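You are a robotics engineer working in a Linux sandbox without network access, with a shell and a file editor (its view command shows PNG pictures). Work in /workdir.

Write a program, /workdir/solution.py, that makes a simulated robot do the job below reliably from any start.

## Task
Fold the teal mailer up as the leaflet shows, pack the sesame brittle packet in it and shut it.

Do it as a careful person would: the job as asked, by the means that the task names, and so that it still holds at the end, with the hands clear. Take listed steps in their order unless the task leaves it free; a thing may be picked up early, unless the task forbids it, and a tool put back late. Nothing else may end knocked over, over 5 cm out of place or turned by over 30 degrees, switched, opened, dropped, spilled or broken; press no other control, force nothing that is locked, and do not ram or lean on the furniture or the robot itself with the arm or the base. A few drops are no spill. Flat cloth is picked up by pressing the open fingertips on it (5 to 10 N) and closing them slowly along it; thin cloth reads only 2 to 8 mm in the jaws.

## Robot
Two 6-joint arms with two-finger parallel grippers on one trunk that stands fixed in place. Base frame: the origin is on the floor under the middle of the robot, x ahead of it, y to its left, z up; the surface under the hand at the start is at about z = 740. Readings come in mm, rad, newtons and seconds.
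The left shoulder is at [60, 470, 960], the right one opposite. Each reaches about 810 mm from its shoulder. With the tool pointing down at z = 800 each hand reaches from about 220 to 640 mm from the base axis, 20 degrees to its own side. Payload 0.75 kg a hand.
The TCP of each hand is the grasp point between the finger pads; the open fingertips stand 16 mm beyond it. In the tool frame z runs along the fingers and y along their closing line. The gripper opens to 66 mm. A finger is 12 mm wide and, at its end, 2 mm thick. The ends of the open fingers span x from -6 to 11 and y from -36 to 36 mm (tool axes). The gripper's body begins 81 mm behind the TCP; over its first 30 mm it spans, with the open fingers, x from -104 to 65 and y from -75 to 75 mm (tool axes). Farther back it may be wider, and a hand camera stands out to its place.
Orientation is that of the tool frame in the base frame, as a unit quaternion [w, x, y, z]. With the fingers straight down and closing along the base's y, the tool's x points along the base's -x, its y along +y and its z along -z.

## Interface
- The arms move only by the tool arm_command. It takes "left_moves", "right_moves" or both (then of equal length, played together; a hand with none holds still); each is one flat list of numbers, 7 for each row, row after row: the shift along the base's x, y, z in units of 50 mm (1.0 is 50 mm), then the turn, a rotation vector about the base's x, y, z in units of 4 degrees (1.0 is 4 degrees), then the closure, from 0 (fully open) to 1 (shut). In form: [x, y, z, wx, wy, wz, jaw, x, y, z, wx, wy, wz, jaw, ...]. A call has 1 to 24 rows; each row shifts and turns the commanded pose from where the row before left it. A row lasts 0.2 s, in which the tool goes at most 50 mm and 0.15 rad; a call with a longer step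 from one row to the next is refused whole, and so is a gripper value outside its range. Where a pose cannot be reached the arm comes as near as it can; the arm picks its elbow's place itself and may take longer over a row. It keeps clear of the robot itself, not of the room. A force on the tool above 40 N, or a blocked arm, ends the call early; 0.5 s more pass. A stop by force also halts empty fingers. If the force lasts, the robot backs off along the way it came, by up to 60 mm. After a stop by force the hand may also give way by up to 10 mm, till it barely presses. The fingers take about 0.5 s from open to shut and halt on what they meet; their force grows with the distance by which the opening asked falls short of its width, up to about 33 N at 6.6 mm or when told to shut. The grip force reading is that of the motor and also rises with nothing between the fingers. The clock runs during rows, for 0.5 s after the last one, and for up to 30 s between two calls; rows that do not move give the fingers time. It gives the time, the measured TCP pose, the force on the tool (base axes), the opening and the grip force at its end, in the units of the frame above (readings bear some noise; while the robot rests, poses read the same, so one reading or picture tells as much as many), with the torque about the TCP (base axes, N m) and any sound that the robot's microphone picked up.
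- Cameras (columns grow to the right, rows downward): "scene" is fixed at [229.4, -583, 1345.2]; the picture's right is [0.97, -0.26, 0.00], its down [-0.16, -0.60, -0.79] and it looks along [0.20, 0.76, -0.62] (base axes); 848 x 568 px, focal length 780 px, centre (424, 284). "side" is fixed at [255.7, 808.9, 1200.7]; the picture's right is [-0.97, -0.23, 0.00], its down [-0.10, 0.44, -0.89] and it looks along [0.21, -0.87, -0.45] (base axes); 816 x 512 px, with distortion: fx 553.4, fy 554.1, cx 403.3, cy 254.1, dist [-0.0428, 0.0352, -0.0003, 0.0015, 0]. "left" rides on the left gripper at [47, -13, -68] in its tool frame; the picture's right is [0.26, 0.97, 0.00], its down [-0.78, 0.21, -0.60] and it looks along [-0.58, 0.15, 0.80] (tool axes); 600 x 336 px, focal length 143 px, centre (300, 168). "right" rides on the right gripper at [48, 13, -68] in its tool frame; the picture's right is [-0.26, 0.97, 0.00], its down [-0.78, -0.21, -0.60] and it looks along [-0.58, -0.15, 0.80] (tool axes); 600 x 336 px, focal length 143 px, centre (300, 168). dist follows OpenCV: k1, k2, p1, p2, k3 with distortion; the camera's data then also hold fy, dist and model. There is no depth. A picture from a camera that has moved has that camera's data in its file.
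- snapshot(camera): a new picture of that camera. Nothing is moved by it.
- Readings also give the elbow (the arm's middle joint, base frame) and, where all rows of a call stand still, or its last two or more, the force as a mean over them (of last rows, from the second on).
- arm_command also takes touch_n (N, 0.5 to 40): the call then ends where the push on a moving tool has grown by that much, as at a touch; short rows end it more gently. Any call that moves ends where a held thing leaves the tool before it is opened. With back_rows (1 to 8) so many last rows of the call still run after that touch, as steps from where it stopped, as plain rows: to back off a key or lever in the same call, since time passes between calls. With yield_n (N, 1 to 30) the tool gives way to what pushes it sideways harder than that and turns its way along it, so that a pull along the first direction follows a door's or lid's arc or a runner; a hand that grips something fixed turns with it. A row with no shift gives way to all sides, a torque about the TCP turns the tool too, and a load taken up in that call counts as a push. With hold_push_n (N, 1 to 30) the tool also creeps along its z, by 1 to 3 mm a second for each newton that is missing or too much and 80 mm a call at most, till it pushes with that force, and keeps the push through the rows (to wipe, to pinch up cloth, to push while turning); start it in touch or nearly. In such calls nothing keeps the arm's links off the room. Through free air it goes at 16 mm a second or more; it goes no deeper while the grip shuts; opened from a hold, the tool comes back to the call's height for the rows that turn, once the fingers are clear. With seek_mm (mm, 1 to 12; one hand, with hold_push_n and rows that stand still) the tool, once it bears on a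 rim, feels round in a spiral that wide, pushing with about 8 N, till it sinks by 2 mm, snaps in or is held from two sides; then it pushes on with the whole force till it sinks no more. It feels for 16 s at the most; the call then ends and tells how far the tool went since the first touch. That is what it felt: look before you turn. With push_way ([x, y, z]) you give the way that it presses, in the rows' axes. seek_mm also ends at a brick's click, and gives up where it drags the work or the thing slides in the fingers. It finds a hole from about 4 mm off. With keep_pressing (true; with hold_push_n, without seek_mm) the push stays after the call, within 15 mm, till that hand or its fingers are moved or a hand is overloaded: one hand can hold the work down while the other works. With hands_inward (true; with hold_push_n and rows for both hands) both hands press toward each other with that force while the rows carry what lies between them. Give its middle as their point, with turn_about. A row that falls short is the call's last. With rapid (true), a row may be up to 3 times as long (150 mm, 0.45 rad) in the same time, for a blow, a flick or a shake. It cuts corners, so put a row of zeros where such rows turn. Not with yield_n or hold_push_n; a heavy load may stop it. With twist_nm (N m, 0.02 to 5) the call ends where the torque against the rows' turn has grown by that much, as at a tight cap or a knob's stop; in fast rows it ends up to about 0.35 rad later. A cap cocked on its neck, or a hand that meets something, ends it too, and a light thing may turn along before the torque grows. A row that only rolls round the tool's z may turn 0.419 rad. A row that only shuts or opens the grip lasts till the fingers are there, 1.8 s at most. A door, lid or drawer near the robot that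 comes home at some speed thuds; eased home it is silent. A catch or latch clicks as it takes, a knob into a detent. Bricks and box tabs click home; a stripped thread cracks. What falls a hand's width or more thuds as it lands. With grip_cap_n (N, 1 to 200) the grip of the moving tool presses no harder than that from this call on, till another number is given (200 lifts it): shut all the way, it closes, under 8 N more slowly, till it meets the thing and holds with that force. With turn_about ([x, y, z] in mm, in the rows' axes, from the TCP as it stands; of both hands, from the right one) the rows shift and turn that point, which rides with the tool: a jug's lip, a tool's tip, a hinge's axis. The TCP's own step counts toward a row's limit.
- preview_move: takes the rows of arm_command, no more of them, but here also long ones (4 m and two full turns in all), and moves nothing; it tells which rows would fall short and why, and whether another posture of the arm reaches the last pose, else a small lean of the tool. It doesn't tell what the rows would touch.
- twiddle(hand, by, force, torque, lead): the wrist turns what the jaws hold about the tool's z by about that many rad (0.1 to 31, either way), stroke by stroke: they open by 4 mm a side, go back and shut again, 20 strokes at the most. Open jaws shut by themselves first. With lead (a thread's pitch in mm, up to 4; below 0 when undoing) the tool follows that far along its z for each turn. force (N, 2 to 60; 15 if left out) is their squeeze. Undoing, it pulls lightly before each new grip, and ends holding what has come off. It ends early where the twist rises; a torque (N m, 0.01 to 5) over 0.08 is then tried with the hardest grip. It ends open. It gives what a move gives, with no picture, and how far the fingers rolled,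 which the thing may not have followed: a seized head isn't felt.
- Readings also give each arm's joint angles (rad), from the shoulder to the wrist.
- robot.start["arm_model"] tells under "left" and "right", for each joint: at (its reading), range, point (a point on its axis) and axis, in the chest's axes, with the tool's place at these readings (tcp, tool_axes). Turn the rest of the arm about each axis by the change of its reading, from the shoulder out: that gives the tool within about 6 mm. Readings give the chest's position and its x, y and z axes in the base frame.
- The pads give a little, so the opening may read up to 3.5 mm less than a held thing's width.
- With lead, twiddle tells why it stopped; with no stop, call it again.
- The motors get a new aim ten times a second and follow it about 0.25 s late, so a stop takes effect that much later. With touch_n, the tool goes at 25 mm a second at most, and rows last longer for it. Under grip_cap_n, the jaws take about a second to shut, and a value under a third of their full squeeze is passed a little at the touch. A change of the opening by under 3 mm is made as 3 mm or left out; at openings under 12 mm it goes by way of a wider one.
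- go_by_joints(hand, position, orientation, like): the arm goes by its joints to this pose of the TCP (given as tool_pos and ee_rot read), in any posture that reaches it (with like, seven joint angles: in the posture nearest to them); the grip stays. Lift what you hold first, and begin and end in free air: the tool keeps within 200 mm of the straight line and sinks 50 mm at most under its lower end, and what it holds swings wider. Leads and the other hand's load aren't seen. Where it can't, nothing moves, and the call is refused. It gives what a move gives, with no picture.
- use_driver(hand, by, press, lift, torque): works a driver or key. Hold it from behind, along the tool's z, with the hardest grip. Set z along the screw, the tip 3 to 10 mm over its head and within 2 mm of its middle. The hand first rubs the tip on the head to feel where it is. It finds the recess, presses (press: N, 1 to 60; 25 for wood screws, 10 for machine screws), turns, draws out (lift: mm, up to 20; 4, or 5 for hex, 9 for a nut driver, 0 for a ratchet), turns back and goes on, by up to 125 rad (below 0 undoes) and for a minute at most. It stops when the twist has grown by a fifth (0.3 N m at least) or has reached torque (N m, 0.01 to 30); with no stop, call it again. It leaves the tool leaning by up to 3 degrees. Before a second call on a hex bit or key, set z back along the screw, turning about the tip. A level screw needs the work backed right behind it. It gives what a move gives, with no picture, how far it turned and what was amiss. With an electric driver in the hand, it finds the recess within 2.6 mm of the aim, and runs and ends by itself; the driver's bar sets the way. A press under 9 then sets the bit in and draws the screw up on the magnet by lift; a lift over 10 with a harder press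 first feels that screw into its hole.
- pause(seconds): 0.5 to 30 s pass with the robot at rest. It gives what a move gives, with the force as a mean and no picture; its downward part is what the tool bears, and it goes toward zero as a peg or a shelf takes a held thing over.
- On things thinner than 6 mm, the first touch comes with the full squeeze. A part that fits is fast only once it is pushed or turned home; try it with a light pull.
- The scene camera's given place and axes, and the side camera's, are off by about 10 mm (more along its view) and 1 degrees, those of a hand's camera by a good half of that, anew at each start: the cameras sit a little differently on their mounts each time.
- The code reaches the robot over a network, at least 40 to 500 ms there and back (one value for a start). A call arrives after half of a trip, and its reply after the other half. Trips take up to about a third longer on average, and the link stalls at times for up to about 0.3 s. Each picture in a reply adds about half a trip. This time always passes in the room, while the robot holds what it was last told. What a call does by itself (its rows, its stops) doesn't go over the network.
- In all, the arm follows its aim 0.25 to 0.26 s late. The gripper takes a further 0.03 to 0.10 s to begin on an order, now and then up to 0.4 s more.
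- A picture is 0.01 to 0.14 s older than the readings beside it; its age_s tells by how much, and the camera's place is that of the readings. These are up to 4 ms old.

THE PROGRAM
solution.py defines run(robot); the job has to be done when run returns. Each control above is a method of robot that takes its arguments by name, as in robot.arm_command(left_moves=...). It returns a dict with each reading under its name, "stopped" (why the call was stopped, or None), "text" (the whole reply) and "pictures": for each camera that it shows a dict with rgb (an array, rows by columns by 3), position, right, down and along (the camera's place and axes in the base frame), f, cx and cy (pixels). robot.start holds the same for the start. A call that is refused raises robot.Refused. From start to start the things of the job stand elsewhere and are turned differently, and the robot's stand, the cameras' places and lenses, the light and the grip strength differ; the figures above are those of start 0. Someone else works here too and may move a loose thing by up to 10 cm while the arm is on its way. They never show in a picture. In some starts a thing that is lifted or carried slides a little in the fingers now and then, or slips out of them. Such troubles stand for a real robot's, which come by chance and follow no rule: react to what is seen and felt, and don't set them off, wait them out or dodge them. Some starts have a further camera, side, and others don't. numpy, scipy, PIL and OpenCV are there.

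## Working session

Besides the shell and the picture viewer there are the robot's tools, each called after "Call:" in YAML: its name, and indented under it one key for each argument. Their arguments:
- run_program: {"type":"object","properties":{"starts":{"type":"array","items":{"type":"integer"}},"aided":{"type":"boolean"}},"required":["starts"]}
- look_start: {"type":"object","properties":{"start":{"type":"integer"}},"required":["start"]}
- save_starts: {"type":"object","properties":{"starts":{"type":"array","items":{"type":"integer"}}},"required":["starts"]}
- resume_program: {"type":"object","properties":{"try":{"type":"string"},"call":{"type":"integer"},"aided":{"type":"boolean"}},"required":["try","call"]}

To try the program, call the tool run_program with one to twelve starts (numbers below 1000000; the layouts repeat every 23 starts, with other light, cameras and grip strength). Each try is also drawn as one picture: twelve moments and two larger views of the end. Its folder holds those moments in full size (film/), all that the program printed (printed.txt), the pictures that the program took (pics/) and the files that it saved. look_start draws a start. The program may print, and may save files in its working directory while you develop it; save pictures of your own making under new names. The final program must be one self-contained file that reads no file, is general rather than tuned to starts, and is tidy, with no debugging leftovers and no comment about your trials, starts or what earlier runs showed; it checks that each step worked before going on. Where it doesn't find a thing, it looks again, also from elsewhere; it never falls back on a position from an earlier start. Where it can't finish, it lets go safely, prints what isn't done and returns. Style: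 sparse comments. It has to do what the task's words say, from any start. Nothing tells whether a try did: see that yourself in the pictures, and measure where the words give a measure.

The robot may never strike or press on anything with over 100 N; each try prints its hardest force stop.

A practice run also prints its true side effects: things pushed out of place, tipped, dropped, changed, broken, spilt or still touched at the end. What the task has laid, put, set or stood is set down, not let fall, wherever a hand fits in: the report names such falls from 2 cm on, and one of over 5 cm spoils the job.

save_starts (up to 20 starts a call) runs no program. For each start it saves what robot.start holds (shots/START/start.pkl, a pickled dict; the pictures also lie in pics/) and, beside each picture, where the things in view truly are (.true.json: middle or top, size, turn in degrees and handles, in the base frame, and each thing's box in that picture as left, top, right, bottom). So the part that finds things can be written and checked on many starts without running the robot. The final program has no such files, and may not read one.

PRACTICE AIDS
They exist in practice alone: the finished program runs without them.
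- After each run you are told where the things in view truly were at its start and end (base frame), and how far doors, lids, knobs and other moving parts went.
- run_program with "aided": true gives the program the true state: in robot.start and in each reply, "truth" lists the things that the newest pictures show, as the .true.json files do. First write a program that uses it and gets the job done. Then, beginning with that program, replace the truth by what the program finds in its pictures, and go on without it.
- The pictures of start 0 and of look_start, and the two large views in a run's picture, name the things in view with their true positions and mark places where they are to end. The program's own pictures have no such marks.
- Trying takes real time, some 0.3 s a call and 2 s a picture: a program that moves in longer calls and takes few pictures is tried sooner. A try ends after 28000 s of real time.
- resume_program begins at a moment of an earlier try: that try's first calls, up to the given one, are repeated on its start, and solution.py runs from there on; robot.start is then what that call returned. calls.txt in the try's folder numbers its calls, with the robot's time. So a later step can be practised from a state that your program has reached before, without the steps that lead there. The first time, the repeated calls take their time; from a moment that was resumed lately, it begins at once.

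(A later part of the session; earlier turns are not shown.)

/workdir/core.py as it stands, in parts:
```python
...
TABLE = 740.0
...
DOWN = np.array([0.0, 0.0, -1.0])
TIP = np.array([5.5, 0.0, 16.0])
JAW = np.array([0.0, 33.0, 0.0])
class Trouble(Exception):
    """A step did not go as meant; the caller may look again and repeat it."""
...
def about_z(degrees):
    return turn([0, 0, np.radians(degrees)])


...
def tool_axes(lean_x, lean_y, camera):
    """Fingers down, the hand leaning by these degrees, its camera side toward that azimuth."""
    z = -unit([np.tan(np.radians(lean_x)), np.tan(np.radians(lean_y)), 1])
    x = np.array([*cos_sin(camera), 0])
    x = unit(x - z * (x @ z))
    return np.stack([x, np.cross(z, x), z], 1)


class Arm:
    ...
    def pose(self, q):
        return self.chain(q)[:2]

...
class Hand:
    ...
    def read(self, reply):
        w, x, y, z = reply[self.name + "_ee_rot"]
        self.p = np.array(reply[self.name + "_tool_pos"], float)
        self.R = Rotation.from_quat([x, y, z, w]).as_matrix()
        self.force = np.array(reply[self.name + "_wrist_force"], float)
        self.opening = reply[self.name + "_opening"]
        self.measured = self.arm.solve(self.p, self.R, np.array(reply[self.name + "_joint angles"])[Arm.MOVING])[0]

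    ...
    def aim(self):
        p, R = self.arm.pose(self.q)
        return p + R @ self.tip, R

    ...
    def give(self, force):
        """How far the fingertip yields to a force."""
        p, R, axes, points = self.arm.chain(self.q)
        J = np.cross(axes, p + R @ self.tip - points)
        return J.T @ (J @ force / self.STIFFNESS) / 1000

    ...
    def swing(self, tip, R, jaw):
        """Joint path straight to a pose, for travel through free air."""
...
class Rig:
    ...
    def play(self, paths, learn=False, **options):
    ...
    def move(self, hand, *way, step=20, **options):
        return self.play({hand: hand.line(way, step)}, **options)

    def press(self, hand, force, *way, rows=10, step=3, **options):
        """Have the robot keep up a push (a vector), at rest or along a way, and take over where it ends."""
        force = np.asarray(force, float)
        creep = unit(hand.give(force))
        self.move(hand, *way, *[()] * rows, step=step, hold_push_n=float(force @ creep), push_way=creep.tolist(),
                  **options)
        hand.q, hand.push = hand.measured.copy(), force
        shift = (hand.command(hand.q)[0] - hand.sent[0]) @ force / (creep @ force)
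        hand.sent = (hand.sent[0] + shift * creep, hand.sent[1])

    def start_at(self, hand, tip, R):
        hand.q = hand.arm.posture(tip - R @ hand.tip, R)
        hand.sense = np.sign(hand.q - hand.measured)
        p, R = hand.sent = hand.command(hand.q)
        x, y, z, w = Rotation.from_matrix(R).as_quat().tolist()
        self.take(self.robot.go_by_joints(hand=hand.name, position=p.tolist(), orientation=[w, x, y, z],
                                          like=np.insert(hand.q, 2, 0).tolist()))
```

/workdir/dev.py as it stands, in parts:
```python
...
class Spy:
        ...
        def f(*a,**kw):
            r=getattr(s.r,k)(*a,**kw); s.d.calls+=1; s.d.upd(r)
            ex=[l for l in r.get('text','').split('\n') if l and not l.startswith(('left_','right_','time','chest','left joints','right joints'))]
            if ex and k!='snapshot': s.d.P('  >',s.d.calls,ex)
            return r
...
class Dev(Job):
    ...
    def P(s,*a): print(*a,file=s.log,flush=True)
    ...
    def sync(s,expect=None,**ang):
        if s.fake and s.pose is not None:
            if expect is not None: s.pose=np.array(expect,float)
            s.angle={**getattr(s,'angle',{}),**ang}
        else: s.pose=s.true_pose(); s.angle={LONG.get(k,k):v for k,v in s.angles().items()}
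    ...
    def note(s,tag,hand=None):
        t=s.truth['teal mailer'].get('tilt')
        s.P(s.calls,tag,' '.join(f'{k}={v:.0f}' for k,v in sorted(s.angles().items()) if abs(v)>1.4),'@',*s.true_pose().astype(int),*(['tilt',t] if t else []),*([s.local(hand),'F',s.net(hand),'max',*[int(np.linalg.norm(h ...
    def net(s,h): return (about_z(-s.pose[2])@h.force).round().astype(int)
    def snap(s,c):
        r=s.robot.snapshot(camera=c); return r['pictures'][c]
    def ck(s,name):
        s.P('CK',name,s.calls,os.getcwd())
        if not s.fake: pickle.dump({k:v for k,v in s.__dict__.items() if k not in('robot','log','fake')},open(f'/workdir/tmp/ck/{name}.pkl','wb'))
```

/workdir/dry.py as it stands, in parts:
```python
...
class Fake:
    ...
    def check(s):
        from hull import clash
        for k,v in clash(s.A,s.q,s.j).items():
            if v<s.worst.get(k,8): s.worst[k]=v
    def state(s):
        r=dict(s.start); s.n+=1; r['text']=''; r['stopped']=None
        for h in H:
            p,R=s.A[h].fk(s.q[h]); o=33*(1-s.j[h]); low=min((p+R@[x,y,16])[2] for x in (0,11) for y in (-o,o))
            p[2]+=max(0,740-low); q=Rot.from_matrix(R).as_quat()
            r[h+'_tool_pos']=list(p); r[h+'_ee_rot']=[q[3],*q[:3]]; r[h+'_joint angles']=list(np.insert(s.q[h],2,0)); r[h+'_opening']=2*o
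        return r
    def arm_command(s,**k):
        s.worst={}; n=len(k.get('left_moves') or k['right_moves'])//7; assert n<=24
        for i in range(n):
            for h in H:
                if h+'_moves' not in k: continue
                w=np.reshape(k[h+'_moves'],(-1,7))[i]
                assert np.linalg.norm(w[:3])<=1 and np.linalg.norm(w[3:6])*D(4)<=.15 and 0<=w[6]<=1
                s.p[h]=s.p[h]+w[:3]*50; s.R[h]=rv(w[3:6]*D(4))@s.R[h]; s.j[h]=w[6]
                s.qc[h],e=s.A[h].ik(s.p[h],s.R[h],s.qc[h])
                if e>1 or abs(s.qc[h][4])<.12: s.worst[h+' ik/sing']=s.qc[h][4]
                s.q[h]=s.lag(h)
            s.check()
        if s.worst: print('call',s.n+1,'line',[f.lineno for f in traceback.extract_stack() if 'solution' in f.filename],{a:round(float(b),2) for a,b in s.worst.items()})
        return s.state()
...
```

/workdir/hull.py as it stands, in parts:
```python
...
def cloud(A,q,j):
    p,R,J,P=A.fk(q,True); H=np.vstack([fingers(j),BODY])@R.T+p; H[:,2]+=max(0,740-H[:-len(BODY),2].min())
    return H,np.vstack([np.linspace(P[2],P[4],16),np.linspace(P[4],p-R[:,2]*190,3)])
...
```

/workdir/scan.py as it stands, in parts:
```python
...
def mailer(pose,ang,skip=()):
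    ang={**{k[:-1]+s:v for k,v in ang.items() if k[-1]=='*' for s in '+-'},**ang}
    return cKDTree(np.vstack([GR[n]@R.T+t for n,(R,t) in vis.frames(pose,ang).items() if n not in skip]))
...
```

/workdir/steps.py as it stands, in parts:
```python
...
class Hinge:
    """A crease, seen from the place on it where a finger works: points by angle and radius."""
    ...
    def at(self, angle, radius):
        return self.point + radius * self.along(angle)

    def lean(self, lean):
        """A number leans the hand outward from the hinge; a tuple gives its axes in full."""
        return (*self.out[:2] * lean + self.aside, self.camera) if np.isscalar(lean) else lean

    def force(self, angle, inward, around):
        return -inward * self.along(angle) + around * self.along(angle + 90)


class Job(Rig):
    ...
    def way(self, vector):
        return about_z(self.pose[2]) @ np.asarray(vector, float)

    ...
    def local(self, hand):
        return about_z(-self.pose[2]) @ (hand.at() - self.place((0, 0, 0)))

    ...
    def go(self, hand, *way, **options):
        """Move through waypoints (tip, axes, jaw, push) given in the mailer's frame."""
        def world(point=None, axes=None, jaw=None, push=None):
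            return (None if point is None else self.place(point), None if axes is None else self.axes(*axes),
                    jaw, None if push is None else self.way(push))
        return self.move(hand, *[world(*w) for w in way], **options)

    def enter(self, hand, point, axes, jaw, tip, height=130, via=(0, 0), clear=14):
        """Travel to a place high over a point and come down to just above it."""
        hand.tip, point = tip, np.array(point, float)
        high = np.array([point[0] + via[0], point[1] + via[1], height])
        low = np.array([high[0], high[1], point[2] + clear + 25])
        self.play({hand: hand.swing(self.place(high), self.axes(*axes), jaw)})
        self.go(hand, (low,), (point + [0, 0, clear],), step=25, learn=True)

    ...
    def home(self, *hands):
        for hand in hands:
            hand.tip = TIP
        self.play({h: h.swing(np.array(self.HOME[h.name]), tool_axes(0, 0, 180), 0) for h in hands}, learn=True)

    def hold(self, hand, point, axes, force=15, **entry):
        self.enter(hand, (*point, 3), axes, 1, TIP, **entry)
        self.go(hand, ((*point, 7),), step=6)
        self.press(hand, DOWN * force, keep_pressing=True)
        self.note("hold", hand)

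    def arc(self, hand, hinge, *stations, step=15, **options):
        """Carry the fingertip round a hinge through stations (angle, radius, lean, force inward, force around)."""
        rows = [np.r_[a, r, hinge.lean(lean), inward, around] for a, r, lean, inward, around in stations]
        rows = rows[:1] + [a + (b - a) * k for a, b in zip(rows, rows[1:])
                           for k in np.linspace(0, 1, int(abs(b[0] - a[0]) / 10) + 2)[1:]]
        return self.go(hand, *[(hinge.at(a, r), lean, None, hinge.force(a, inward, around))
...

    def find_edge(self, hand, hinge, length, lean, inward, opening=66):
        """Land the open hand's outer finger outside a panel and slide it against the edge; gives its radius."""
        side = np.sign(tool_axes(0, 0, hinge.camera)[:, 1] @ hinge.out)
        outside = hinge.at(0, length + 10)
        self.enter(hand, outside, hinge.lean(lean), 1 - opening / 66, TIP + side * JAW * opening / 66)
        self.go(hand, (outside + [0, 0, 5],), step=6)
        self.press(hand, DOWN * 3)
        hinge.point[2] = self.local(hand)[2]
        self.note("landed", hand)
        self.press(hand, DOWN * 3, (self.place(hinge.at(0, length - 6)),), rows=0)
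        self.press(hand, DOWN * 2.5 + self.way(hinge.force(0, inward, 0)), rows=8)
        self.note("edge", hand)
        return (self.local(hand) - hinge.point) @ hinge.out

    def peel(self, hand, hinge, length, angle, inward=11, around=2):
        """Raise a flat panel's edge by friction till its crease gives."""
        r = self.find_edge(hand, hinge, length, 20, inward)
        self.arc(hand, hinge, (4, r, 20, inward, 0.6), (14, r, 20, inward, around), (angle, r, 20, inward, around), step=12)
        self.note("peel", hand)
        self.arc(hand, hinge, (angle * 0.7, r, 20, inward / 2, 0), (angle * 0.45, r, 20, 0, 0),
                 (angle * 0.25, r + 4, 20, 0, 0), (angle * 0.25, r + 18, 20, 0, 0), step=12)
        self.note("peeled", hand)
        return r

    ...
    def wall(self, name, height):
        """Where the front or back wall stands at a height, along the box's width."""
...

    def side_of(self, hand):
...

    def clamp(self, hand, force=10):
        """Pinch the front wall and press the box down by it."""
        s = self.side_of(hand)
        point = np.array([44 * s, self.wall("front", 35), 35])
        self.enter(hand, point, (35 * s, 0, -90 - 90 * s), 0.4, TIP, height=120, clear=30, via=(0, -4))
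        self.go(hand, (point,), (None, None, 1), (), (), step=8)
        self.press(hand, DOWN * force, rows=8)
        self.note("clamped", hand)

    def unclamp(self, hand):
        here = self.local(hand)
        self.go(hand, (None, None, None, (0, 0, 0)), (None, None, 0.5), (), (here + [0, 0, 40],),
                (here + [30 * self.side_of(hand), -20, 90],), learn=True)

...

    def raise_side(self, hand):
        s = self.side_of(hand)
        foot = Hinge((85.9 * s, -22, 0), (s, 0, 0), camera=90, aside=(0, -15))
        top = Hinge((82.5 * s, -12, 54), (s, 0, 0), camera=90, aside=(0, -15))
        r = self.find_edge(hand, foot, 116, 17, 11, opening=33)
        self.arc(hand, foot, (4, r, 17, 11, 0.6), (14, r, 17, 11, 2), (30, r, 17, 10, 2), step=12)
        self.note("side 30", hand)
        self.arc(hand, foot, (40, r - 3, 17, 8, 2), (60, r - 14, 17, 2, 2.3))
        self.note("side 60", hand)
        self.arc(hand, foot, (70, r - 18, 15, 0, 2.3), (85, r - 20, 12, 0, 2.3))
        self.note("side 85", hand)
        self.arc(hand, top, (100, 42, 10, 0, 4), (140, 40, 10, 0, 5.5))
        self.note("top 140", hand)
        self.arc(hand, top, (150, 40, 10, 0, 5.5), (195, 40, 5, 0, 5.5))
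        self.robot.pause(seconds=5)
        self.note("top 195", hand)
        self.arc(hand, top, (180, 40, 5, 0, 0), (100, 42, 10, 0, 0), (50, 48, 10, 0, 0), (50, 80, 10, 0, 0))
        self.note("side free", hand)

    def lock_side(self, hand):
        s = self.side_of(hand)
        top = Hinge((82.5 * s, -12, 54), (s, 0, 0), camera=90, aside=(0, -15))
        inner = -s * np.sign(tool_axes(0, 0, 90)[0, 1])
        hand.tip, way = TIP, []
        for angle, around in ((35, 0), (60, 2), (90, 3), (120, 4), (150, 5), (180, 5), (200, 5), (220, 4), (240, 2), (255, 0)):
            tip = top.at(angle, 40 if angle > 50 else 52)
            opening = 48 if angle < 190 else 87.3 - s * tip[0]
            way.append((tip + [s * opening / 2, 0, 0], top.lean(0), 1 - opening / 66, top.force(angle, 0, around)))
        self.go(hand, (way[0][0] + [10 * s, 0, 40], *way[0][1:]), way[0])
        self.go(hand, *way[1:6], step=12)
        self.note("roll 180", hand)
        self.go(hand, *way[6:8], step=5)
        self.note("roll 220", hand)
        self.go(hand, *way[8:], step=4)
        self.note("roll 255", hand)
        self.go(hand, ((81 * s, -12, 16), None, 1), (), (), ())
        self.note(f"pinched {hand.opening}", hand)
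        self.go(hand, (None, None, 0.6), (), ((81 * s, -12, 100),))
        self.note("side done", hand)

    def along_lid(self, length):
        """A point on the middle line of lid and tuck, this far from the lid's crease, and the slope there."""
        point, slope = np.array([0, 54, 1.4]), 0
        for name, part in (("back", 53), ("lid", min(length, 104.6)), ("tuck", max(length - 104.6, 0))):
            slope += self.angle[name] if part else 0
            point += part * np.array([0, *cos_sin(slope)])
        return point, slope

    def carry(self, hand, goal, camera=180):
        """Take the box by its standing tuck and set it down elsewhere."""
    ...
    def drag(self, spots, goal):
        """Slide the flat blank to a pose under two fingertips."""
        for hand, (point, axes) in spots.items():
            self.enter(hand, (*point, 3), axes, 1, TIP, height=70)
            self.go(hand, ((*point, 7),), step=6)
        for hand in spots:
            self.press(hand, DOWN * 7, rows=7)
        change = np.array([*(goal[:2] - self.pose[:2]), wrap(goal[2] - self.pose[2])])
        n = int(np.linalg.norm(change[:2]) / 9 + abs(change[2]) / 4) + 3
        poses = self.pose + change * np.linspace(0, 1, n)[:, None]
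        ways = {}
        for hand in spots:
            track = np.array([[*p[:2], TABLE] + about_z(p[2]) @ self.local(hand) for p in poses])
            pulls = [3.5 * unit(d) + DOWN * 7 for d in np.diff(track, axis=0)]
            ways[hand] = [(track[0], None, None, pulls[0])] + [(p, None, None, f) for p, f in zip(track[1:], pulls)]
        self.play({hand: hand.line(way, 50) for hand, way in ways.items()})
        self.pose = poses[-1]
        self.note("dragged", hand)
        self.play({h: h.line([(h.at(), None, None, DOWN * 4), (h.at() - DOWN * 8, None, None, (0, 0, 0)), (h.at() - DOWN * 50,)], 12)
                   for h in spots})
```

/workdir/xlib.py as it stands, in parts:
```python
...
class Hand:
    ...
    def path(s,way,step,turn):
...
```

```bash
cd /workdir && python3 - <<'E'
s=open('steps.py').read()
a=s.index('    def clamp('); b=s.index('    def unclamp(')
s=s[:a]+'''    def clamp(self, hand, force=10):
        """Pinch the front wall and press the box down by it."""
        s = self.side_of(hand)
        point = np.array([35 * s, self.wall("front", 37), 37])
        self.enter(hand, point, (28 * s, 0, -90 - 90 * s), 0.4, TIP, height=120, clear=30, via=(0, -4))
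        self.go(hand, (point,), (None, None, 1), (), (), step=8)
        self.press(hand, DOWN * force, rows=8)
        self.note("clamped", hand)

'''+s[b:]
a=s.index('    def raise_side('); b=s.index('    def along_lid(')
s=s[:a]+'''    def raise_side(self, hand):
        s = self.side_of(hand)
        foot = Hinge((85.9 * s, -20, 0), (s, 0, 0), camera=90, aside=(0, -12))
        top = Hinge((82.5 * s, -12, 54), (s, 0, 0), camera=90, aside=(0, -15))
        r = self.find_edge(hand, foot, 116, 17, 11, opening=33)
        self.arc(hand, foot, (3, r, 17, 11, 0.6), (9, r - 1, 17, 11, 1.5), step=6)
        self.note("side 9", hand)
        self.arc(hand, foot, (13, r - 8, 17, 9, 1.8), (17, r - 20, 17, 6, 2), step=6)
        self.note("side 17", hand)
        self.arc(hand, foot, (25, r - 31, 17, 4, 2.3), step=6)
        self.note("side 25", hand)
        self.arc(hand, foot, (45, r - 31, 17, 1, 2.5))
        self.note("side 45", hand)
        self.arc(hand, foot, (85, r - 24, 15, 0, 2.5))
        self.note("side 85", hand)
        self.arc(hand, top, (100, 40, 15, 0, 4), (150, 40, 15, 0, 5.5))
        self.note("top 150", hand)
        self.arc(hand, top, (135, 40, 15, 0, 0), (90, 42, 15, 0, 0), (30, 48, 15, 0, 0), (10, 70, 15, 0, 0))
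        self.note("side free", hand)
        self.go(hand, (top.at(10, 70) + [0, 0, 60],))

    def lock_side(self, hand):
        s = self.side_of(hand)
        top = Hinge((82.5 * s, -10, 54), (s, 0, 0), camera=90, aside=(0, -15))
        hand.tip, way = TIP, []
        for angle, radius, around in ((15, 75, 0), (50, 45, 2), (90, 40, 3), (120, 40, 4), (150, 40, 5), (180, 40, 5), (200, 40, 5),
                                      (220, 40, 4), (240, 38, 2), (255, 36, 0)):
            tip = top.at(angle, radius)
            opening = 50 if angle < 190 else 91 - s * tip[0]
            way.append((tip + [s * opening / 2, 0, 0], top.lean(np.interp(angle, (120, 240), (15, 3))), 1 - opening / 66, top.force(angle, 0, around)))
        self.go(hand, (way[0][0] + [0, 0, 55], *way[0][1:]), way[0])
        self.go(hand, *way[1:3], step=12)
        self.note("roll 90", hand)
        self.go(hand, *way[3:6], step=12)
        self.note("roll 180", hand)
        self.go(hand, *way[6:8], step=5)
        self.note("roll 220", hand)
        self.go(hand, *way[8:], step=4)
        self.note("roll 255", hand)
        self.go(hand, ((82.5 * s, -10, 18), None, 1), (), (), ())
        self.note(f"pinched {hand.opening}", hand)
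        self.go(hand, (None, None, 0.6), (), ((90 * s, -20, 100),))
        self.note("side done", hand)

    def shift_packet(self, hand, start, goal, lean=12):
        """Carry the packet between two poses (x, y, yaw); the hand leans toward the end that the yaw points to."""
        def grip(pose, height):
            return np.array([*pose[:2], TABLE + height]), about_z(pose[2]) @ tool_axes(lean, 0, 0)
        hand.tip = TIP
        self.play({hand: hand.swing(*grip(start, 110), 0)})
        self.move(hand, grip(start, 45), learn=True)
        self.move(hand, grip(start, 9), step=8)
        self.move(hand, (None, None, 1), *[()] * 6, grip_cap_n=14)
        self.note(f"packet {hand.opening}", hand)
        self.move(hand, grip(start, 110), grip(goal, 110), grip(goal, 40), grip(goal, 14))
        self.press(hand, DOWN * 3, rows=8)
        self.note("packet down", hand)
        self.move(hand, (None, None, 0.1, (0, 0, 0)), (), (), grip(goal, 120), grip_cap_n=200)

'''+s[b:]
open('steps.py','w').write(s)
E
cat > solution.py <<'E'
import sys; sys.path.insert(0,'/workdir')
from dev import *
def run(robot):
    j=Dev(robot,'k'); L,R=j.hands
    p=j.truth['sesame brittle packet']; j.P(p)
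    j.shift_packet(R,(*p['centre'][:2],p['yaw']),(265,-140,-90),lean=5); j.P(j.truth['sesame brittle packet'])
    j.home(R); j.go(L,((-150,0,250),)); j.carry(L,np.array([385,85,-90.])); j.go(L,((-150,-20,250),)); j.snap('scene'); j.sync(); j.note('moved')
    j.clamp(L); j.sync(); j.ck('l')
    j.raise_side(R); j.ck('m'); j.lock_side(R); j.snap('scene'); j.ck('n')
E
python3 dry.py 19
```

```text
call 161 line [6] {'right platform': 2.15}
call 162 line [6] {'right platform': 2.15}
call 163 line [6] {'right platform': -4.47}
dry ok 203
```

```bash
cd /workdir && sed -i 's/(265,-140,-90),lean=5/(550,-110,-150),lean=15/' solution.py && python3 dry.py 19
```

```text
dry ok 202
```

Call:
resume_program:
  try: "runs/034_start19"
  call: 155
  aided: true

```text
start 19: the program crashed; ended at 442 s after 27 calls; force stops 0; side effects: gift mailer front is still touched; gift mailer left front ear is still touched; picture: runs/036_start19/film.png
truly, at the start (base frame, mm): teal mailer middle [420.0, -13.0, 741.0], turned 4.0 degrees; sesame brittle packet middle [466.0, -183.0, 753.0], turned -156.0 degrees; teal mailer inside top [420.0, -9.0, 743.0], turned 4.0 degrees; pleated sleeve middle [505.0, -400.0, 782.0], turned 90.0 degrees; carbon cartridge middle [395.0, -365.0, 776.0], turned 90.0 degrees; teal mailer left lid wing middle [315.0, 141.0, 741.0], turned to 0.0 degrees (shut 90.0, open 0.0); teal mailer left back ear middle [309.0, 59.0, 741.0], turned to 0.0 degrees (shut 90.0, open 0.0); teal mailer lid middle [409.0, 146.0, 741.0], turned to -0.0 degrees (shut 90.0, open 0.0); teal mailer back wall middle [414.0, 67.0, 741.0], turned to -0.0 degrees (shut 90.0, open 0.0); teal mailer tuck flap middle [404.0, 221.0, 741.0], turned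 to -0.0 degrees (shut 90.0, open 0.0); teal mailer left outer wall middle [308.0, -21.0, 741.0], turned to -0.0 degrees (shut 90.0, open 0.0); teal mailer left wall top middle [278.0, -23.0, 741.0], turned to 0.0 degrees (shut 90.0, open 0.0); teal mailer left inner wall middle [249.0, -25.0, 741.0], turned to 0.0 degrees (shut 90.0, open 0.0); teal mailer right lid wing middle [502.0, 154.0, 741.0], turned to 0.0 degrees (shut 90.0, open 0.0); teal mailer right back ear middle [520.0, 73.0, 741.0], turned to 0.0 degrees (shut 90.0, open 0.0); filter lever middle [286.0, -360.0, 749.0], turned -120.0 degrees
truly, at the end (base frame, mm): teal mailer middle [358.0, 83.0, 742.0], turned -98.0 degrees; sesame brittle packet middle [557.0, -100.0, 753.0], turned -150.0 degrees; teal mailer inside top [362.0, 83.0, 743.0], turned -98.0 degrees; teal mailer left front ear middle [335.0, 187.0, 766.0], turned to 44.2 degrees (shut 90.0, open 0.0); teal mailer right inner wall middle [334.0, -87.0, 742.0], turned to -0.0 degrees (shut 90.0, open 0.0); teal mailer front wall middle [305.0, 91.0, 768.0], turned to 92.1 degrees (shut 90.0, open 0.0); teal mailer right wall top middle [338.0, -58.0, 742.0], turned to 0.5 degrees (shut 90.0, open 0.0); teal mailer left outer wall middle [374.0, 194.0, 742.0], turned to 0.4 degrees (shut 90.0, open 0.0); teal mailer right outer wall middle [342.0, -28.0, 742.0], turned to -0.0 degrees (shut 90.0, open 0.0); teal mailer left wall top middle [378.0, 224.0, 742.0], turned to 0.0 degrees (shut 90.0, open 0.0); teal mailer left back ear middle [420.0, 175.0, 771.0], turned to 41.7 degrees (shut 90.0, open 0.0); teal mailer left lid wing middle [423.0, 169.0, 839.0], turned to 4.7 degrees (shut 90.0, open 0.0); teal mailer left inner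 wall middle [382.0, 253.0, 742.0], turned to 0.0 degrees (shut 90.0, open 0.0); teal mailer right front ear middle [317.0, 10.0, 766.0], turned to 101.5 degrees (shut 90.0, open 0.0); teal mailer back wall middle [421.0, 74.0, 766.0], turned to 67.7 degrees (shut 90.0, open 0.0); teal mailer lid middle [411.0, 76.0, 839.0], turned to 44.7 degrees (shut 90.0, open 0.0)
truly, parts that move: teal mailer left lid wing turns from 90 (shut) to 0 (open) degrees: 0 at the start, 0 to 5.9 on the way, 4.7 at the end; teal mailer left back ear turns from 90 (shut) to 0 (open) degrees: 0 at the start, 0 to 42.3 on the way, 41.7 at the end; teal mailer lid turns from 90 (shut) to 0 (open) degrees: -0 at the start, -0 to 45.6 on the way, 44.7 at the end; teal mailer back wall turns from 90 (shut) to 0 (open) degrees: -0 at the start, -0 to 67.7 on the way, 67.7 at the end; teal mailer tuck flap turns from 90 (shut) to 0 (open) degrees: -0 at the start, -0 to 0.7 on the way, 0.7 at the end; teal mailer left outer wall turns from 90 (shut) to 0 (open) degrees: -0 at the start, -0 to 0.4 on the way, 0.4 at the end; teal mailer left wall top turns from 90 (shut) to 0 (open) degrees: 0 at the start, 0 to 0.1 on the way, 0 at the end; teal mailer left inner wall turns from 90 (shut) to 0 (open) degrees: 0 at the start, 0 to 0 on the way, 0 at the end
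Traceback (most recent call last):
  File "solution.py", line 9, in run
    j.raise_side(R); j.ck('m'); j.lock_side(R); j.snap('scene'); j.ck('n')
    ~~~~~~~~~~~~^^^
  File "/workdir/steps.py", line 162, in raise_side
    r = self.find_edge(hand, foot, 116, 17, 11, opening=33)
  File "/workdir/steps.py", line 90, in find_edge
    self.press(hand, DOWN * 3)
    ~~~~~~~~~~^^^^^^^^^^^^^^^^
  File "/workdir/core.py", line 223, in press
    self.move(hand, *way, *[()] * rows, step=step, hold_push_n=float(force @ creep), push_way=creep.tolist(),
    ~~~~~~~~~^^^^^^^^^^^^^^^^^^^^^^^^^^^^^^^^^^^^^^^^^^^^^^^^^^^^^^^^^^^^^^^^^^^^^^^^^^^^^^^^^^^^^^^^^^^^^^^^
  File "/workdir/core.py", line 217, in move
    return self.play({hand: hand.line(way, step)}, **options)
           ~~~~~~~~~^^^^^^^^^^^^^^^^^^^^^^^^^^^^^^^^^^^^^^^^^
  File "/workdir/core.py", line 210, in play
    raise Trouble(reply["stopped"] or "an arm fell short")
core.Trouble: an arm fell short
```

```bash
cd /workdir && ./lg
```

```text
{'name': 'sesame brittle packet', 'centre': [466.0, -187.0, 753.0], 'size': [105.0, 48.0, 26.0], 'yaw': -154.0, 'tilt': 0, 'foot_top_z': [740.0, 766.0]}
159 packet 47.7 B=76 F=86 be+=94 be-=42 fe+=102 fe-=100 lid=13 w-=6 @ 427 46 -91 [231.9  39.7   9. ] F [0 1 6] max 6 5
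161 packet down B=76 F=86 be+=94 be-=42 fe+=102 fe-=100 lid=13 o+=4 w+=7 w-=6 @ 443 46 -91 tilt 43 [149.1 127.5  12.5] F [-3  5  6] max 5 8
{'name': 'sesame brittle packet', 'centre': [557.0, -100.0, 753.0], 'size': [105.0, 48.0, 26.0], 'yaw': -150.0, 'tilt': 0, 'foot_top_z': [740.0, 766.0]}
168 gripped B=67 F=86 be+=94 be-=42 fe+=102 fe-=100 lid=46 w-=5 @ 383 75 -99 [  3.5  64.7 167.5] F [ 8 11 -1] max 13 5
170 carried B=67 F=86 be+=94 be-=42 fe+=102 fe-=100 lid=46 w-=5 @ 383 75 -99 [  0.1  61.1 206.7] F [10 12  2] max 15 5
174 moved B=67 F=86 be+=94 be-=42 fe+=102 fe-=100 lid=46 w-=5 @ 383 75 -99
178 clamped B=68 F=92 be+=94 be-=42 fe+=102 fe-=44 lid=45 w-=5 @ 358 83 -98 [-53.8 -82.   26.9] F [-3 -1 15] max 14 3
CK l 178 /workdir/runs/036_start19
  > 182 ["right hand out of reach, approached as far as the arm can: row 2 (row 2: the arm would meet the robot's body; short by 0.0 mm and 0.0 rad)"]
```

```bash
cd /workdir && sed -i 's/(550,-110,-150),lean=15/(500,-250,-154),lean=5/' solution.py && python3 dry.py 19
```

```text
dry ok 202
```

Call:
resume_program:
  try: "runs/034_start19"
  call: 155
  aided: true

```text
start 19: the program crashed; ended at 446 s after 29 calls; force stops 1, the hardest at 40 N; side effects: gift mailer front is still touched; picture: runs/037_start19/film.png
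truly, at the start (base frame, mm): teal mailer middle [420.0, -13.0, 741.0], turned 4.0 degrees; sesame brittle packet middle [466.0, -183.0, 753.0], turned -156.0 degrees; teal mailer inside top [420.0, -9.0, 743.0], turned 4.0 degrees; pleated sleeve middle [505.0, -400.0, 782.0], turned 90.0 degrees; carbon cartridge middle [395.0, -365.0, 776.0], turned 90.0 degrees; teal mailer left lid wing middle [315.0, 141.0, 741.0], turned to 0.0 degrees (shut 90.0, open 0.0); teal mailer left back ear middle [309.0, 59.0, 741.0], turned to 0.0 degrees (shut 90.0, open 0.0); teal mailer lid middle [409.0, 146.0, 741.0], turned to -0.0 degrees (shut 90.0, open 0.0); teal mailer back wall middle [414.0, 67.0, 741.0], turned to -0.0 degrees (shut 90.0, open 0.0); teal mailer tuck flap middle [404.0, 221.0, 741.0], turned to -0.0 degrees (shut 90.0, open 0.0); teal mailer left outer wall middle [308.0, -21.0, 741.0], turned to -0.0 degrees (shut 90.0, open 0.0); teal mailer left wall top middle [278.0, -23.0, 741.0], turned to 0.0 degrees (shut 90.0, open 0.0); teal mailer left inner wall middle [249.0, -25.0, 741.0], turned to 0.0 degrees (shut 90.0, open 0.0); teal mailer right lid wing middle [502.0, 154.0, 741.0], turned to 0.0 degrees (shut 90.0, open 0.0); teal mailer right back ear middle [520.0, 73.0, 741.0], turned to 0.0 degrees (shut 90.0, open 0.0); filter lever middle [286.0, -360.0, 749.0], turned -120.0 degrees
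truly, at the end (base frame, mm): teal mailer middle [360.0, 97.0, 742.0], turned -91.0 degrees; sesame brittle packet middle [492.0, -241.0, 753.0], turned -152.0 degrees; teal mailer inside top [364.0, 97.0, 743.0], turned -91.0 degrees; teal mailer left front ear middle [332.0, 181.0, 766.0], turned to 87.9 degrees (shut 90.0, open 0.0); teal mailer right inner wall middle [357.0, -75.0, 742.0], turned to -0.0 degrees (shut 90.0, open 0.0); teal mailer front wall middle [307.0, 98.0, 768.0], turned to 91.6 degrees (shut 90.0, open 0.0); teal mailer right wall top middle [357.0, -45.0, 742.0], turned to 0.5 degrees (shut 90.0, open 0.0); teal mailer left outer wall middle [363.0, 210.0, 742.0], turned to 0.3 degrees (shut 90.0, open 0.0); teal mailer right outer wall middle [358.0, -15.0, 742.0], turned to 0.1 degrees (shut 90.0, open 0.0); teal mailer left wall top middle [363.0, 239.0, 742.0], turned to 0.1 degrees (shut 90.0, open 0.0); teal mailer left back ear middle [410.0, 196.0, 770.0], turned to 42.1 degrees (shut 90.0, open 0.0); teal mailer right front ear middle [329.0, 20.0, 766.0], turned to 101.5 degrees (shut 90.0, open 0.0); teal mailer left inner wall middle [364.0, 269.0, 742.0], turned to 0.0 degrees (shut 90.0, open 0.0); teal mailer back wall middle [423.0, 96.0, 767.0], turned to 70.9 degrees (shut 90.0, open 0.0); teal mailer right back ear middle [399.0, 16.0, 773.0], turned to 94.0 degrees (shut 90.0, open 0.0); teal mailer left lid wing middle [436.0, 189.0, 845.0], turned to 5.9 degrees (shut 90.0, open 0.0)
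truly, parts that move: teal mailer left lid wing turns from 90 (shut) to 0 (open) degrees: 0 at the start, 0 to 5.9 on the way, 5.9 at the end; teal mailer left back ear turns from 90 (shut) to 0 (open) degrees: 0 at the start, 0 to 42.3 on the way, 42.1 at the end; teal mailer lid turns from 90 (shut) to 0 (open) degrees: -0 at the start, -0 to 14.2 on the way, 14.2 at the end; teal mailer back wall turns from 90 (shut) to 0 (open) degrees: -0 at the start, -0 to 75.6 on the way, 70.9 at the end; teal mailer tuck flap turns from 90 (shut) to 0 (open) degrees: -0 at the start, -1 to 0.7 on the way, -0.8 at the end; teal mailer left outer wall turns from 90 (shut) to 0 (open) degrees: -0 at the start, -0 to 0.3 on the way, 0.3 at the end; teal mailer left wall top turns from 90 (shut) to 0 (open) degrees: 0 at the start, 0 to 0.1 on the way, 0.1 at the end; teal mailer left inner wall turns from 90 (shut) to 0 (open) degrees: 0 at the start, 0 to 0 on the way, 0 at the end
Traceback (most recent call last):
  File "solution.py", line 9, in run
    j.raise_side(R); j.ck('m'); j.lock_side(R); j.snap('scene'); j.ck('n')
    ~~~~~~~~~~~~^^^
  File "/workdir/steps.py", line 162, in raise_side
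    r = self.find_edge(hand, foot, 116, 17, 11, opening=33)
  File "/workdir/steps.py", line 93, in find_edge
    self.press(hand, DOWN * 3, (self.place(hinge.at(0, length - 6)),), rows=0)
    ~~~~~~~~~~^^^^^^^^^^^^^^^^^^^^^^^^^^^^^^^^^^^^^^^^^^^^^^^^^^^^^^^^^^^^^^^^
  File "/workdir/core.py", line 223, in press
    self.move(hand, *way, *[()] * rows, step=step, hold_push_n=float(force @ creep), push_way=creep.tolist(),
    ~~~~~~~~~^^^^^^^^^^^^^^^^^^^^^^^^^^^^^^^^^^^^^^^^^^^^^^^^^^^^^^^^^^^^^^^^^^^^^^^^^^^^^^^^^^^^^^^^^^^^^^^^
  File "/workdir/core.py", line 217, in move
    return self.play({hand: hand.line(way, step)}, **options)
           ~~~~~~~~~^^^^^^^^^^^^^^^^^^^^^^^^^^^^^^^^^^^^^^^^^
  File "/workdir/core.py", line 210, in play
    raise Trouble(reply["stopped"] or "an arm fell short")
core.Trouble: stopped in row 8 (right hand): the force on the tool passed its limit at 40 N (the readings are from after the stop); the commanded pose is now the measured one
```

```bash
cd /workdir && ./lg
```

```text
{'name': 'sesame brittle packet', 'centre': [466.0, -187.0, 753.0], 'size': [105.0, 48.0, 26.0], 'yaw': -154.0, 'tilt': 0, 'foot_top_z': [740.0, 766.0]}
159 packet 47.7 B=76 F=86 be+=94 be-=42 fe+=102 fe-=100 lid=13 w-=6 @ 427 46 -91 [228.8  37.7   8.9] F [ 1 -1  7] max 5 6
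161 packet down B=76 F=86 be+=94 be-=42 fe+=102 fe-=100 lid=13 w-=6 @ 427 46 -91 [288.4  70.    8.6] F [ 0 -1  5] max 5 5
{'name': 'sesame brittle packet', 'centre': [492.0, -241.0, 753.0], 'size': [105.0, 48.0, 26.0], 'yaw': -152.0, 'tilt': 0, 'foot_top_z': [740.0, 766.0]}
168 gripped B=75 F=86 be+=94 be-=42 fe+=102 fe-=100 lid=14 w-=6 @ 422 50 -93 [  3.4  65.5 169.1] F [14 18  2] max 22 5
170 carried B=67 F=86 be+=94 be-=42 fe+=102 fe-=100 lid=14 w-=6 @ 383 85 -91 tilt 10 [  0.1  61.3 207. ] F [ 9 12  0] max 15 5
174 moved B=73 F=86 be+=94 be-=42 fe+=102 fe-=100 lid=14 w-=6 @ 381 87 -91
179 clamped B=71 F=91 be+=94 be-=42 fe+=102 fe-=88 lid=14 w-=6 @ 360 97 -92 [-57.5 -75.6  29.2] F [-2  0 11] max 10 4
CK l 179 /workdir/runs/037_start19
183 landed B=71 F=92 be+=94 be-=42 fe+=102 fe-=88 lid=14 w-=6 @ 360 97 -92 [215.7 -20.6   1.8] F [ 3 -3  5] max 13 6
  > 184 ['stops so far: 1, the hardest at 40 N', 'stopped in row 8 (right hand): the force on the tool passed its limit at 40 N (the readings are from after the stop); the commanded pose is now the measured one']
```

```bash
cd /workdir && python3 - <<'E'
s=open('core.py').read()
a=s.index('    def press('); b=s.index('    def start_at(')
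s=s[:a]+'''    def press(self, hand, force):
        """Bear down till the fingertip rests on something, and keep that push."""
        spot, free = hand.aim()[0], -hand.give(DOWN * force)[2]
        for _ in range(8):
            before = hand.at()
            self.move(hand, ((*spot[:2], before[2] - 1), None, None, DOWN * force / 2), (None, None, None, DOWN * force))
            sunk = before[2] - hand.at()[2]
            if sunk < 0.6 * free:
                spot = hand.at()
            if sunk < 1 + 0.1 * free:
                return
        raise Trouble(f"the {hand.name} hand found nothing to press on")

    def slide(self, hand, way, most, force):
        """Slide the fingertip over the table, step by step, till something blocks it."""
        start, push = hand.aim()[0], force * (DOWN + 0.7 * way)
        for gone in np.arange(4, most, 2.5):
            before = hand.at()
            self.move(hand, (start + gone * way, None, None, push))
            if gone > 4 and (hand.at() - before) @ way < 0.9:
                return
        raise Trouble(f"the {hand.name} hand found no edge")

'''+s[b:]
open('core.py','w').write(s)
s=open('steps.py').read()
s=s.replace('''        self.go(hand, ((*point, 7),), step=6)
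        self.press(hand, DOWN * force, keep_pressing=True)''','''        self.go(hand, ((*point, 6),), step=6)
        self.press(hand, force)''')
a=s.index('        outside = hinge.at(0, length + 10)'); b=s.index('    def peel(')
s=s[:a]+'''        outside = hinge.at(0, length + 14)
        self.enter(hand, outside, hinge.lean(lean), 1 - opening / 66, TIP + side * JAW * opening / 66)
        self.go(hand, (outside + [0, 0, 3],), step=6)
        self.press(hand, 5)
        hinge.point[2] = self.local(hand)[2]
        self.note("landed", hand)
        self.slide(hand, -self.way(hinge.out), 32, 5)
        self.note("edge", hand)
        hinge.point += np.cross(hinge.out, (0, 0, 1)) * ((self.local(hand) - hinge.point) @ np.cross(hinge.out, (0, 0, 1)))
        r = (self.local(hand) - hinge.point) @ hinge.out
        self.go(hand, (hinge.at(0, r), None, None, hinge.force(0, inward, -2.5)))
        return r

'''+s[b:]
s=s.replace("        self.press(hand, DOWN * force, rows=8)\n","        self.move(hand, (hand.at(), None, None, DOWN * force / 2), (None, None, None, DOWN * force))\n")
s=s.replace("        self.press(hand, DOWN * 3, rows=8)\n","        self.press(hand, 4)\n")
s=s.replace("self.press(hand, DOWN * 7, rows=7)","self.press(hand, 7)")
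s=s.replace("foot = Hinge((85.9 * s, -20, 0), (s, 0, 0), camera=90, aside=(0, -12))","foot = Hinge((85.9 * s, -16, 0), (s, 0, 0), camera=90 - 10 * s, aside=(0, -3))")
s=s.replace("r = self.find_edge(hand, foot, 116, 17, 11, opening=33)","r = self.find_edge(hand, foot, 116, 14, 11, opening=40)")
a=s.index('    def raise_side('); b=s.index('    def lock_side(')
s=s[:a]+s[a:b].replace(", 17, ",", 14, ").replace("self.arc(hand, foot, (13, r - 8, 14, 9, 1.8), (17, r - 20","self.arc(hand, foot, (13, r - 8, 14, 9, 1.8), (17, r - 20")+s[b:]
open('steps.py','w').write(s)
s=open('dry.py').read()
s=s.replace('''            if v<s.worst.get(k,8): s.worst[k]=v
''','''            if v<s.worst.get(k,8): s.worst[k]=v
        import scan,hull
        j=s.job; key=(tuple(j.pose),tuple(j.angle.items()))
        if getattr(s,'key',None)!=key: s.key=key; s.M=scan.mailer(j.pose,j.angle,[n for n in scan.GR if n not in('lid','tuck','wing-','wing+')])
        for h in s.moving:
            q=np.degrees(s.q[h]); m={'q5':(abs(q[4]),19),'j6':(175-abs(q[5]),14),'q1':(70-q[1],15)}
            if j.angle.get('back',0)>40:
                P=hull.cloud(s.A[h],s.q[h],s.j[h])[0]; P=P[np.linalg.norm(P-s.A[h].fk(s.q[h])[0],axis=1)>45]; m['lid']=(s.M.query(P,distance_upper_bound=20)[0].min(),10)
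            for k,(v,lim) in m.items():
                if v<s.worst.get(h+' '+k,lim): s.worst[h+' '+k]=v
''').replace("s.worst={}; n=","s.worst={}; s.moving=[h for h in H if h+'_moves' in k]; n=")
s=s.replace("[f.lineno for f in traceback.extract_stack() if 'solution' in f.filename]","[f'{f.name}:{f.lineno}' for f in traceback.extract_stack() if 'steps' in f.filename or 'solution' in f.filename][:2]").replace("round(float(b),2)","round(float(b))")
open('dry.py','w').write(s)
s=open('dev.py').read()
s=s.replace("    def net(s,h)","""    def press(s,hand,force):
        if s.fake: s.move(hand,(hand.aim()[0]-[0,0,3],))
        else: Job.press(s,hand,force)
    def slide(s,hand,way,most,force):
        if s.fake: s.move(hand,(hand.aim()[0]+14*way,))
        else: Job.slide(s,hand,way,most,force)
    def net(s,h)""")
open('dev.py','w').write(s)
E
python3 dry.py 19
```

```text
call 192 line ['run:9', 'raise_side:175'] {'hands': 6}
call 193 line ['run:9', 'raise_side:177'] {'hands': 6}
dry ok 202
```

Call:
resume_program:
  try: "runs/034_start19"
  call: 155
  aided: true

```text
start 19: the program ran to its end; ended at 483 s after 56 calls; force stops 0; side effects: gift mailer front is still touched; gift mailer left front ear is still touched; picture: runs/038_start19/film.png
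truly, at the start (base frame, mm): teal mailer middle [420.0, -13.0, 741.0], turned 4.0 degrees; sesame brittle packet middle [466.0, -183.0, 753.0], turned -156.0 degrees; teal mailer inside top [420.0, -9.0, 743.0], turned 4.0 degrees; pleated sleeve middle [505.0, -400.0, 782.0], turned 90.0 degrees; carbon cartridge middle [395.0, -365.0, 776.0], turned 90.0 degrees; teal mailer left lid wing middle [315.0, 141.0, 741.0], turned to 0.0 degrees (shut 90.0, open 0.0); teal mailer left back ear middle [309.0, 59.0, 741.0], turned to 0.0 degrees (shut 90.0, open 0.0); teal mailer lid middle [409.0, 146.0, 741.0], turned to -0.0 degrees (shut 90.0, open 0.0); teal mailer back wall middle [414.0, 67.0, 741.0], turned to -0.0 degrees (shut 90.0, open 0.0); teal mailer tuck flap middle [404.0, 221.0, 741.0], turned to -0.0 degrees (shut 90.0, open 0.0); teal mailer left outer wall middle [308.0, -21.0, 741.0], turned to -0.0 degrees (shut 90.0, open 0.0); teal mailer left wall top middle [278.0, -23.0, 741.0], turned to 0.0 degrees (shut 90.0, open 0.0); teal mailer left inner wall middle [249.0, -25.0, 741.0], turned to 0.0 degrees (shut 90.0, open 0.0); teal mailer right lid wing middle [502.0, 154.0, 741.0], turned to 0.0 degrees (shut 90.0, open 0.0); teal mailer right back ear middle [520.0, 73.0, 741.0], turned to 0.0 degrees (shut 90.0, open 0.0); filter lever middle [286.0, -360.0, 749.0], turned -120.0 degrees
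truly, at the end (base frame, mm): teal mailer middle [340.0, 113.0, 742.0], turned -91.0 degrees; sesame brittle packet middle [495.0, -242.0, 753.0], turned -153.0 degrees; teal mailer inside top [344.0, 113.0, 743.0], turned -91.0 degrees; teal mailer left front ear middle [310.0, 206.0, 767.0], turned to 64.2 degrees (shut 90.0, open 0.0); teal mailer right inner wall middle [338.0, 14.0, 804.0], turned to 62.8 degrees (shut 90.0, open 0.0); teal mailer front wall middle [286.0, 114.0, 768.0], turned to 90.1 degrees (shut 90.0, open 0.0); teal mailer right wall top middle [337.0, -7.0, 787.0], turned to 33.6 degrees (shut 90.0, open 0.0); teal mailer right front ear middle [308.0, 33.0, 767.0], turned to 95.4 degrees (shut 90.0, open 0.0); teal mailer left outer wall middle [343.0, 225.0, 742.0], turned to 1.0 degrees (shut 90.0, open 0.0); teal mailer right outer wall middle [338.0, 10.0, 763.0], turned to 50.2 degrees (shut 90.0, open 0.0); teal mailer right lid wing middle [410.0, 18.0, 846.0], turned to 0.1 degrees (shut 90.0, open 0.0); teal mailer right back ear middle [377.0, 28.0, 773.0], turned to 86.9 degrees (shut 90.0, open 0.0); teal mailer left wall top middle [344.0, 255.0, 742.0], turned to 0.1 degrees (shut 90.0, open 0.0); teal mailer left back ear middle [389.0, 211.0, 770.0], turned to 42.0 degrees (shut 90.0, open 0.0); teal mailer left inner wall middle [345.0, 284.0, 743.0], turned to 0.0 degrees (shut 90.0, open 0.0); teal mailer lid middle [412.0, 111.0, 845.0], turned to 13.9 degrees (shut 90.0, open 0.0)
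truly, parts that move: teal mailer left lid wing turns from 90 (shut) to 0 (open) degrees: 0 at the start, 0 to 5.9 on the way, 5.9 at the end; teal mailer left back ear turns from 90 (shut) to 0 (open) degrees: 0 at the start, 0 to 42.3 on the way, 42 at the end; teal mailer lid turns from 90 (shut) to 0 (open) degrees: -0 at the start, -0 to 14.2 on the way, 13.9 at the end; teal mailer back wall turns from 90 (shut) to 0 (open) degrees: -0 at the start, -0 to 75.7 on the way, 72.7 at the end; teal mailer tuck flap turns from 90 (shut) to 0 (open) degrees: -0 at the start, -1 to 0.7 on the way, -0.8 at the end; teal mailer left outer wall turns from 90 (shut) to 0 (open) degrees: -0 at the start, -0 to 1 on the way, 1 at the end; teal mailer left wall top turns from 90 (shut) to 0 (open) degrees: 0 at the start, 0 to 0.1 on the way, 0.1 at the end; teal mailer left inner wall turns from 90 (shut) to 0 (open) degrees: 0 at the start, 0 to 0 on the way, 0 at the end
```

```bash
cd /workdir && ./lg
```

```text
{'name': 'sesame brittle packet', 'centre': [466.0, -187.0, 753.0], 'size': [105.0, 48.0, 26.0], 'yaw': -154.0, 'tilt': 0, 'foot_top_z': [740.0, 766.0]}
159 packet 47.7 B=76 F=86 be+=94 be-=42 fe+=102 fe-=100 lid=13 w-=6 @ 427 46 -91 [228.8  37.9   9.2] F [ 1 -1  7] max 5 6
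162 packet down B=76 F=86 be+=94 be-=42 fe+=102 fe-=100 lid=13 w-=6 @ 427 47 -91 [288.   70.7   9. ] F [-2  2 11] max 4 11
{'name': 'sesame brittle packet', 'centre': [495.0, -242.0, 753.0], 'size': [105.0, 48.0, 26.0], 'yaw': -153.0, 'tilt': 0, 'foot_top_z': [740.0, 766.0]}
169 gripped B=74 F=86 be+=94 be-=42 fe+=102 fe-=100 lid=14 w-=6 @ 422 49 -93 [  4.2  65.9 170.3] F [13 19  1] max 23 7
171 carried B=67 F=86 be+=94 be-=42 fe+=102 fe-=100 lid=13 w-=6 @ 384 85 -91 tilt 11 [  0.9  62.1 207. ] F [11 11  1] max 15 6
175 moved B=73 F=86 be+=94 be-=42 fe+=102 fe-=100 lid=14 w-=6 @ 381 88 -91
180 clamped B=71 F=90 be+=94 be-=42 fe+=102 fe-=74 lid=14 w-=6 @ 345 111 -91 tilt 1 [-73.5 -93.6  30.2] F [ 9  9 10] max 16 2
CK l 180 /workdir/runs/038_start19
184 landed B=71 F=90 be+=94 be-=42 fe+=102 fe-=72 lid=14 w-=6 @ 344 113 -91 tilt 1 [222.4 -21.4   0.1] F [ 7 -6 12] max 14 15
194 edge B=71 F=90 be+=94 be-=42 fe+=102 fe-=71 lid=14 w-=6 @ 344 114 -90 [196.3 -16.1   0.1] F [22 -9 14] max 13 27
196 side 9 B=71 F=91 be+=94 be-=42 fe+=102 fe-=70 i+=9 lid=14 o+=5 t+=9 w-=6 @ 345 116 -89 [188.7 -12.5  19.7] F [ 6  1 -6] max 14 8
197 side 17 B=71 F=91 be+=94 be-=42 fe+=102 fe-=70 i+=17 lid=14 t+=37 w-=6 @ 345 116 -89 [167.2 -14.8  30.5] F [14 -5  5] max 12 15
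198 side 25 B=71 F=91 be+=94 be-=42 fe+=102 fe-=70 i+=18 lid=14 t+=52 w-=6 @ 345 117 -89 [153.3 -14.9  38.3] F [15 -8  7] max 14 18
199 side 45 B=71 F=91 be+=94 be-=42 fe+=102 fe-=69 i+=12 lid=14 o+=26 t+=45 w-=6 @ 345 117 -89 [136.5 -15.3  59.9] F [ 5 -3 -4] max 14 7
200 side 85 B=71 F=91 be+=94 be-=42 fe+=102 fe-=69 i+=11 lid=14 o+=65 t+=44 w-=6 @ 345 117 -89 [ 87.3 -15.8  82.6] F [15 -7  1] max 13 16
201 top 150 B=71 F=90 be+=101 be-=42 fe+=102 fe-=69 i+=18 lid=14 o+=91 t+=61 w-=6 @ 345 117 -89 [ 42.5 -16.1  65.4] F [16 -6  4] max 13 17
202 side free B=71 F=90 be+=94 be-=42 fe+=102 fe-=69 i+=6 lid=14 o+=45 t+=29 w-=6 @ 345 117 -89 [149.4 -13.5  62.3] F [-13   5  -5] max 13 14
CK m 203 /workdir/runs/038_start19
205 roll 90 B=71 F=90 be+=94 be-=42 fe+=102 fe-=68 i+=7 lid=14 o+=75 t+=34 w-=6 @ 345 117 -89 [102.5 -13.1  90.8] F [13 -5  1] max 13 13
206 roll 180 B=72 F=90 be+=104 be-=42 fe+=102 fe-=68 i+=50 lid=14 o+=88 t+=54 w-=6 @ 344 117 -89 [ 63.4 -14.   49. ] F [12 -6  6] max 13 15
207 roll 220 B=72 F=90 be+=89 be-=42 fe+=101 fe-=68 i+=98 lid=14 o+=88 t+=38 w-=6 @ 344 117 -89 [ 64.4 -13.4  29.6] F [ 3 -1  4] max 16 5
208 roll 255 B=72 F=90 be+=89 be-=42 fe+=96 fe-=68 i+=113 lid=14 o+=90 t+=36 w-=6 @ 344 116 -90 [ 67.9 -14.4  25.5] F [-23   6  -3] max 12 23
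209 pinched 26.2 B=73 F=90 be+=89 be-=42 fe+=96 fe-=68 i+=113 lid=14 o+=90 t+=36 w-=6 @ 344 116 -90 [ 68.3 -14.3  25.5] F [-19   4  12] max 10 22
210 side done B=73 F=90 be+=87 be-=42 fe+=95 fe-=64 i+=63 lid=14 o+=50 t+=34 w-=6 @ 340 113 -91 [ 83.9 -22.1  91.4] F [ 1  0 -6] max 11 5
CK n 211 /workdir/runs/038_start19
```

```bash
cd /workdir && grep -n -E "^ *(17[3-9]|180)\b" runs/038_start19/calls.txt | cut -c1-260; ls runs/038_start19/film runs/038_start19/pics
```

```text
173:173 415.8 s arm_command
174:174 418.3 s arm_command
175:175 418.4 s snapshot
176:176 424.0 s arm_command
177:177 425.2 s arm_command
178:178 426.9 s arm_command
179:179 429.4 s arm_command
180:180 430.8 s arm_command
runs/038_start19/film:
00_374s.png
01_374s.png
02_374s.png
03_395s.png
04_418s.png
05_418s.png
06_418s.png
07_441s.png
08_467s.png
09_483s.png
10_483s.png
11_483s.png

runs/038_start19/pics:
201_scene.json
201_scene.png
223_scene.json
223_scene.png
261_scene.json
261_scene.png
```

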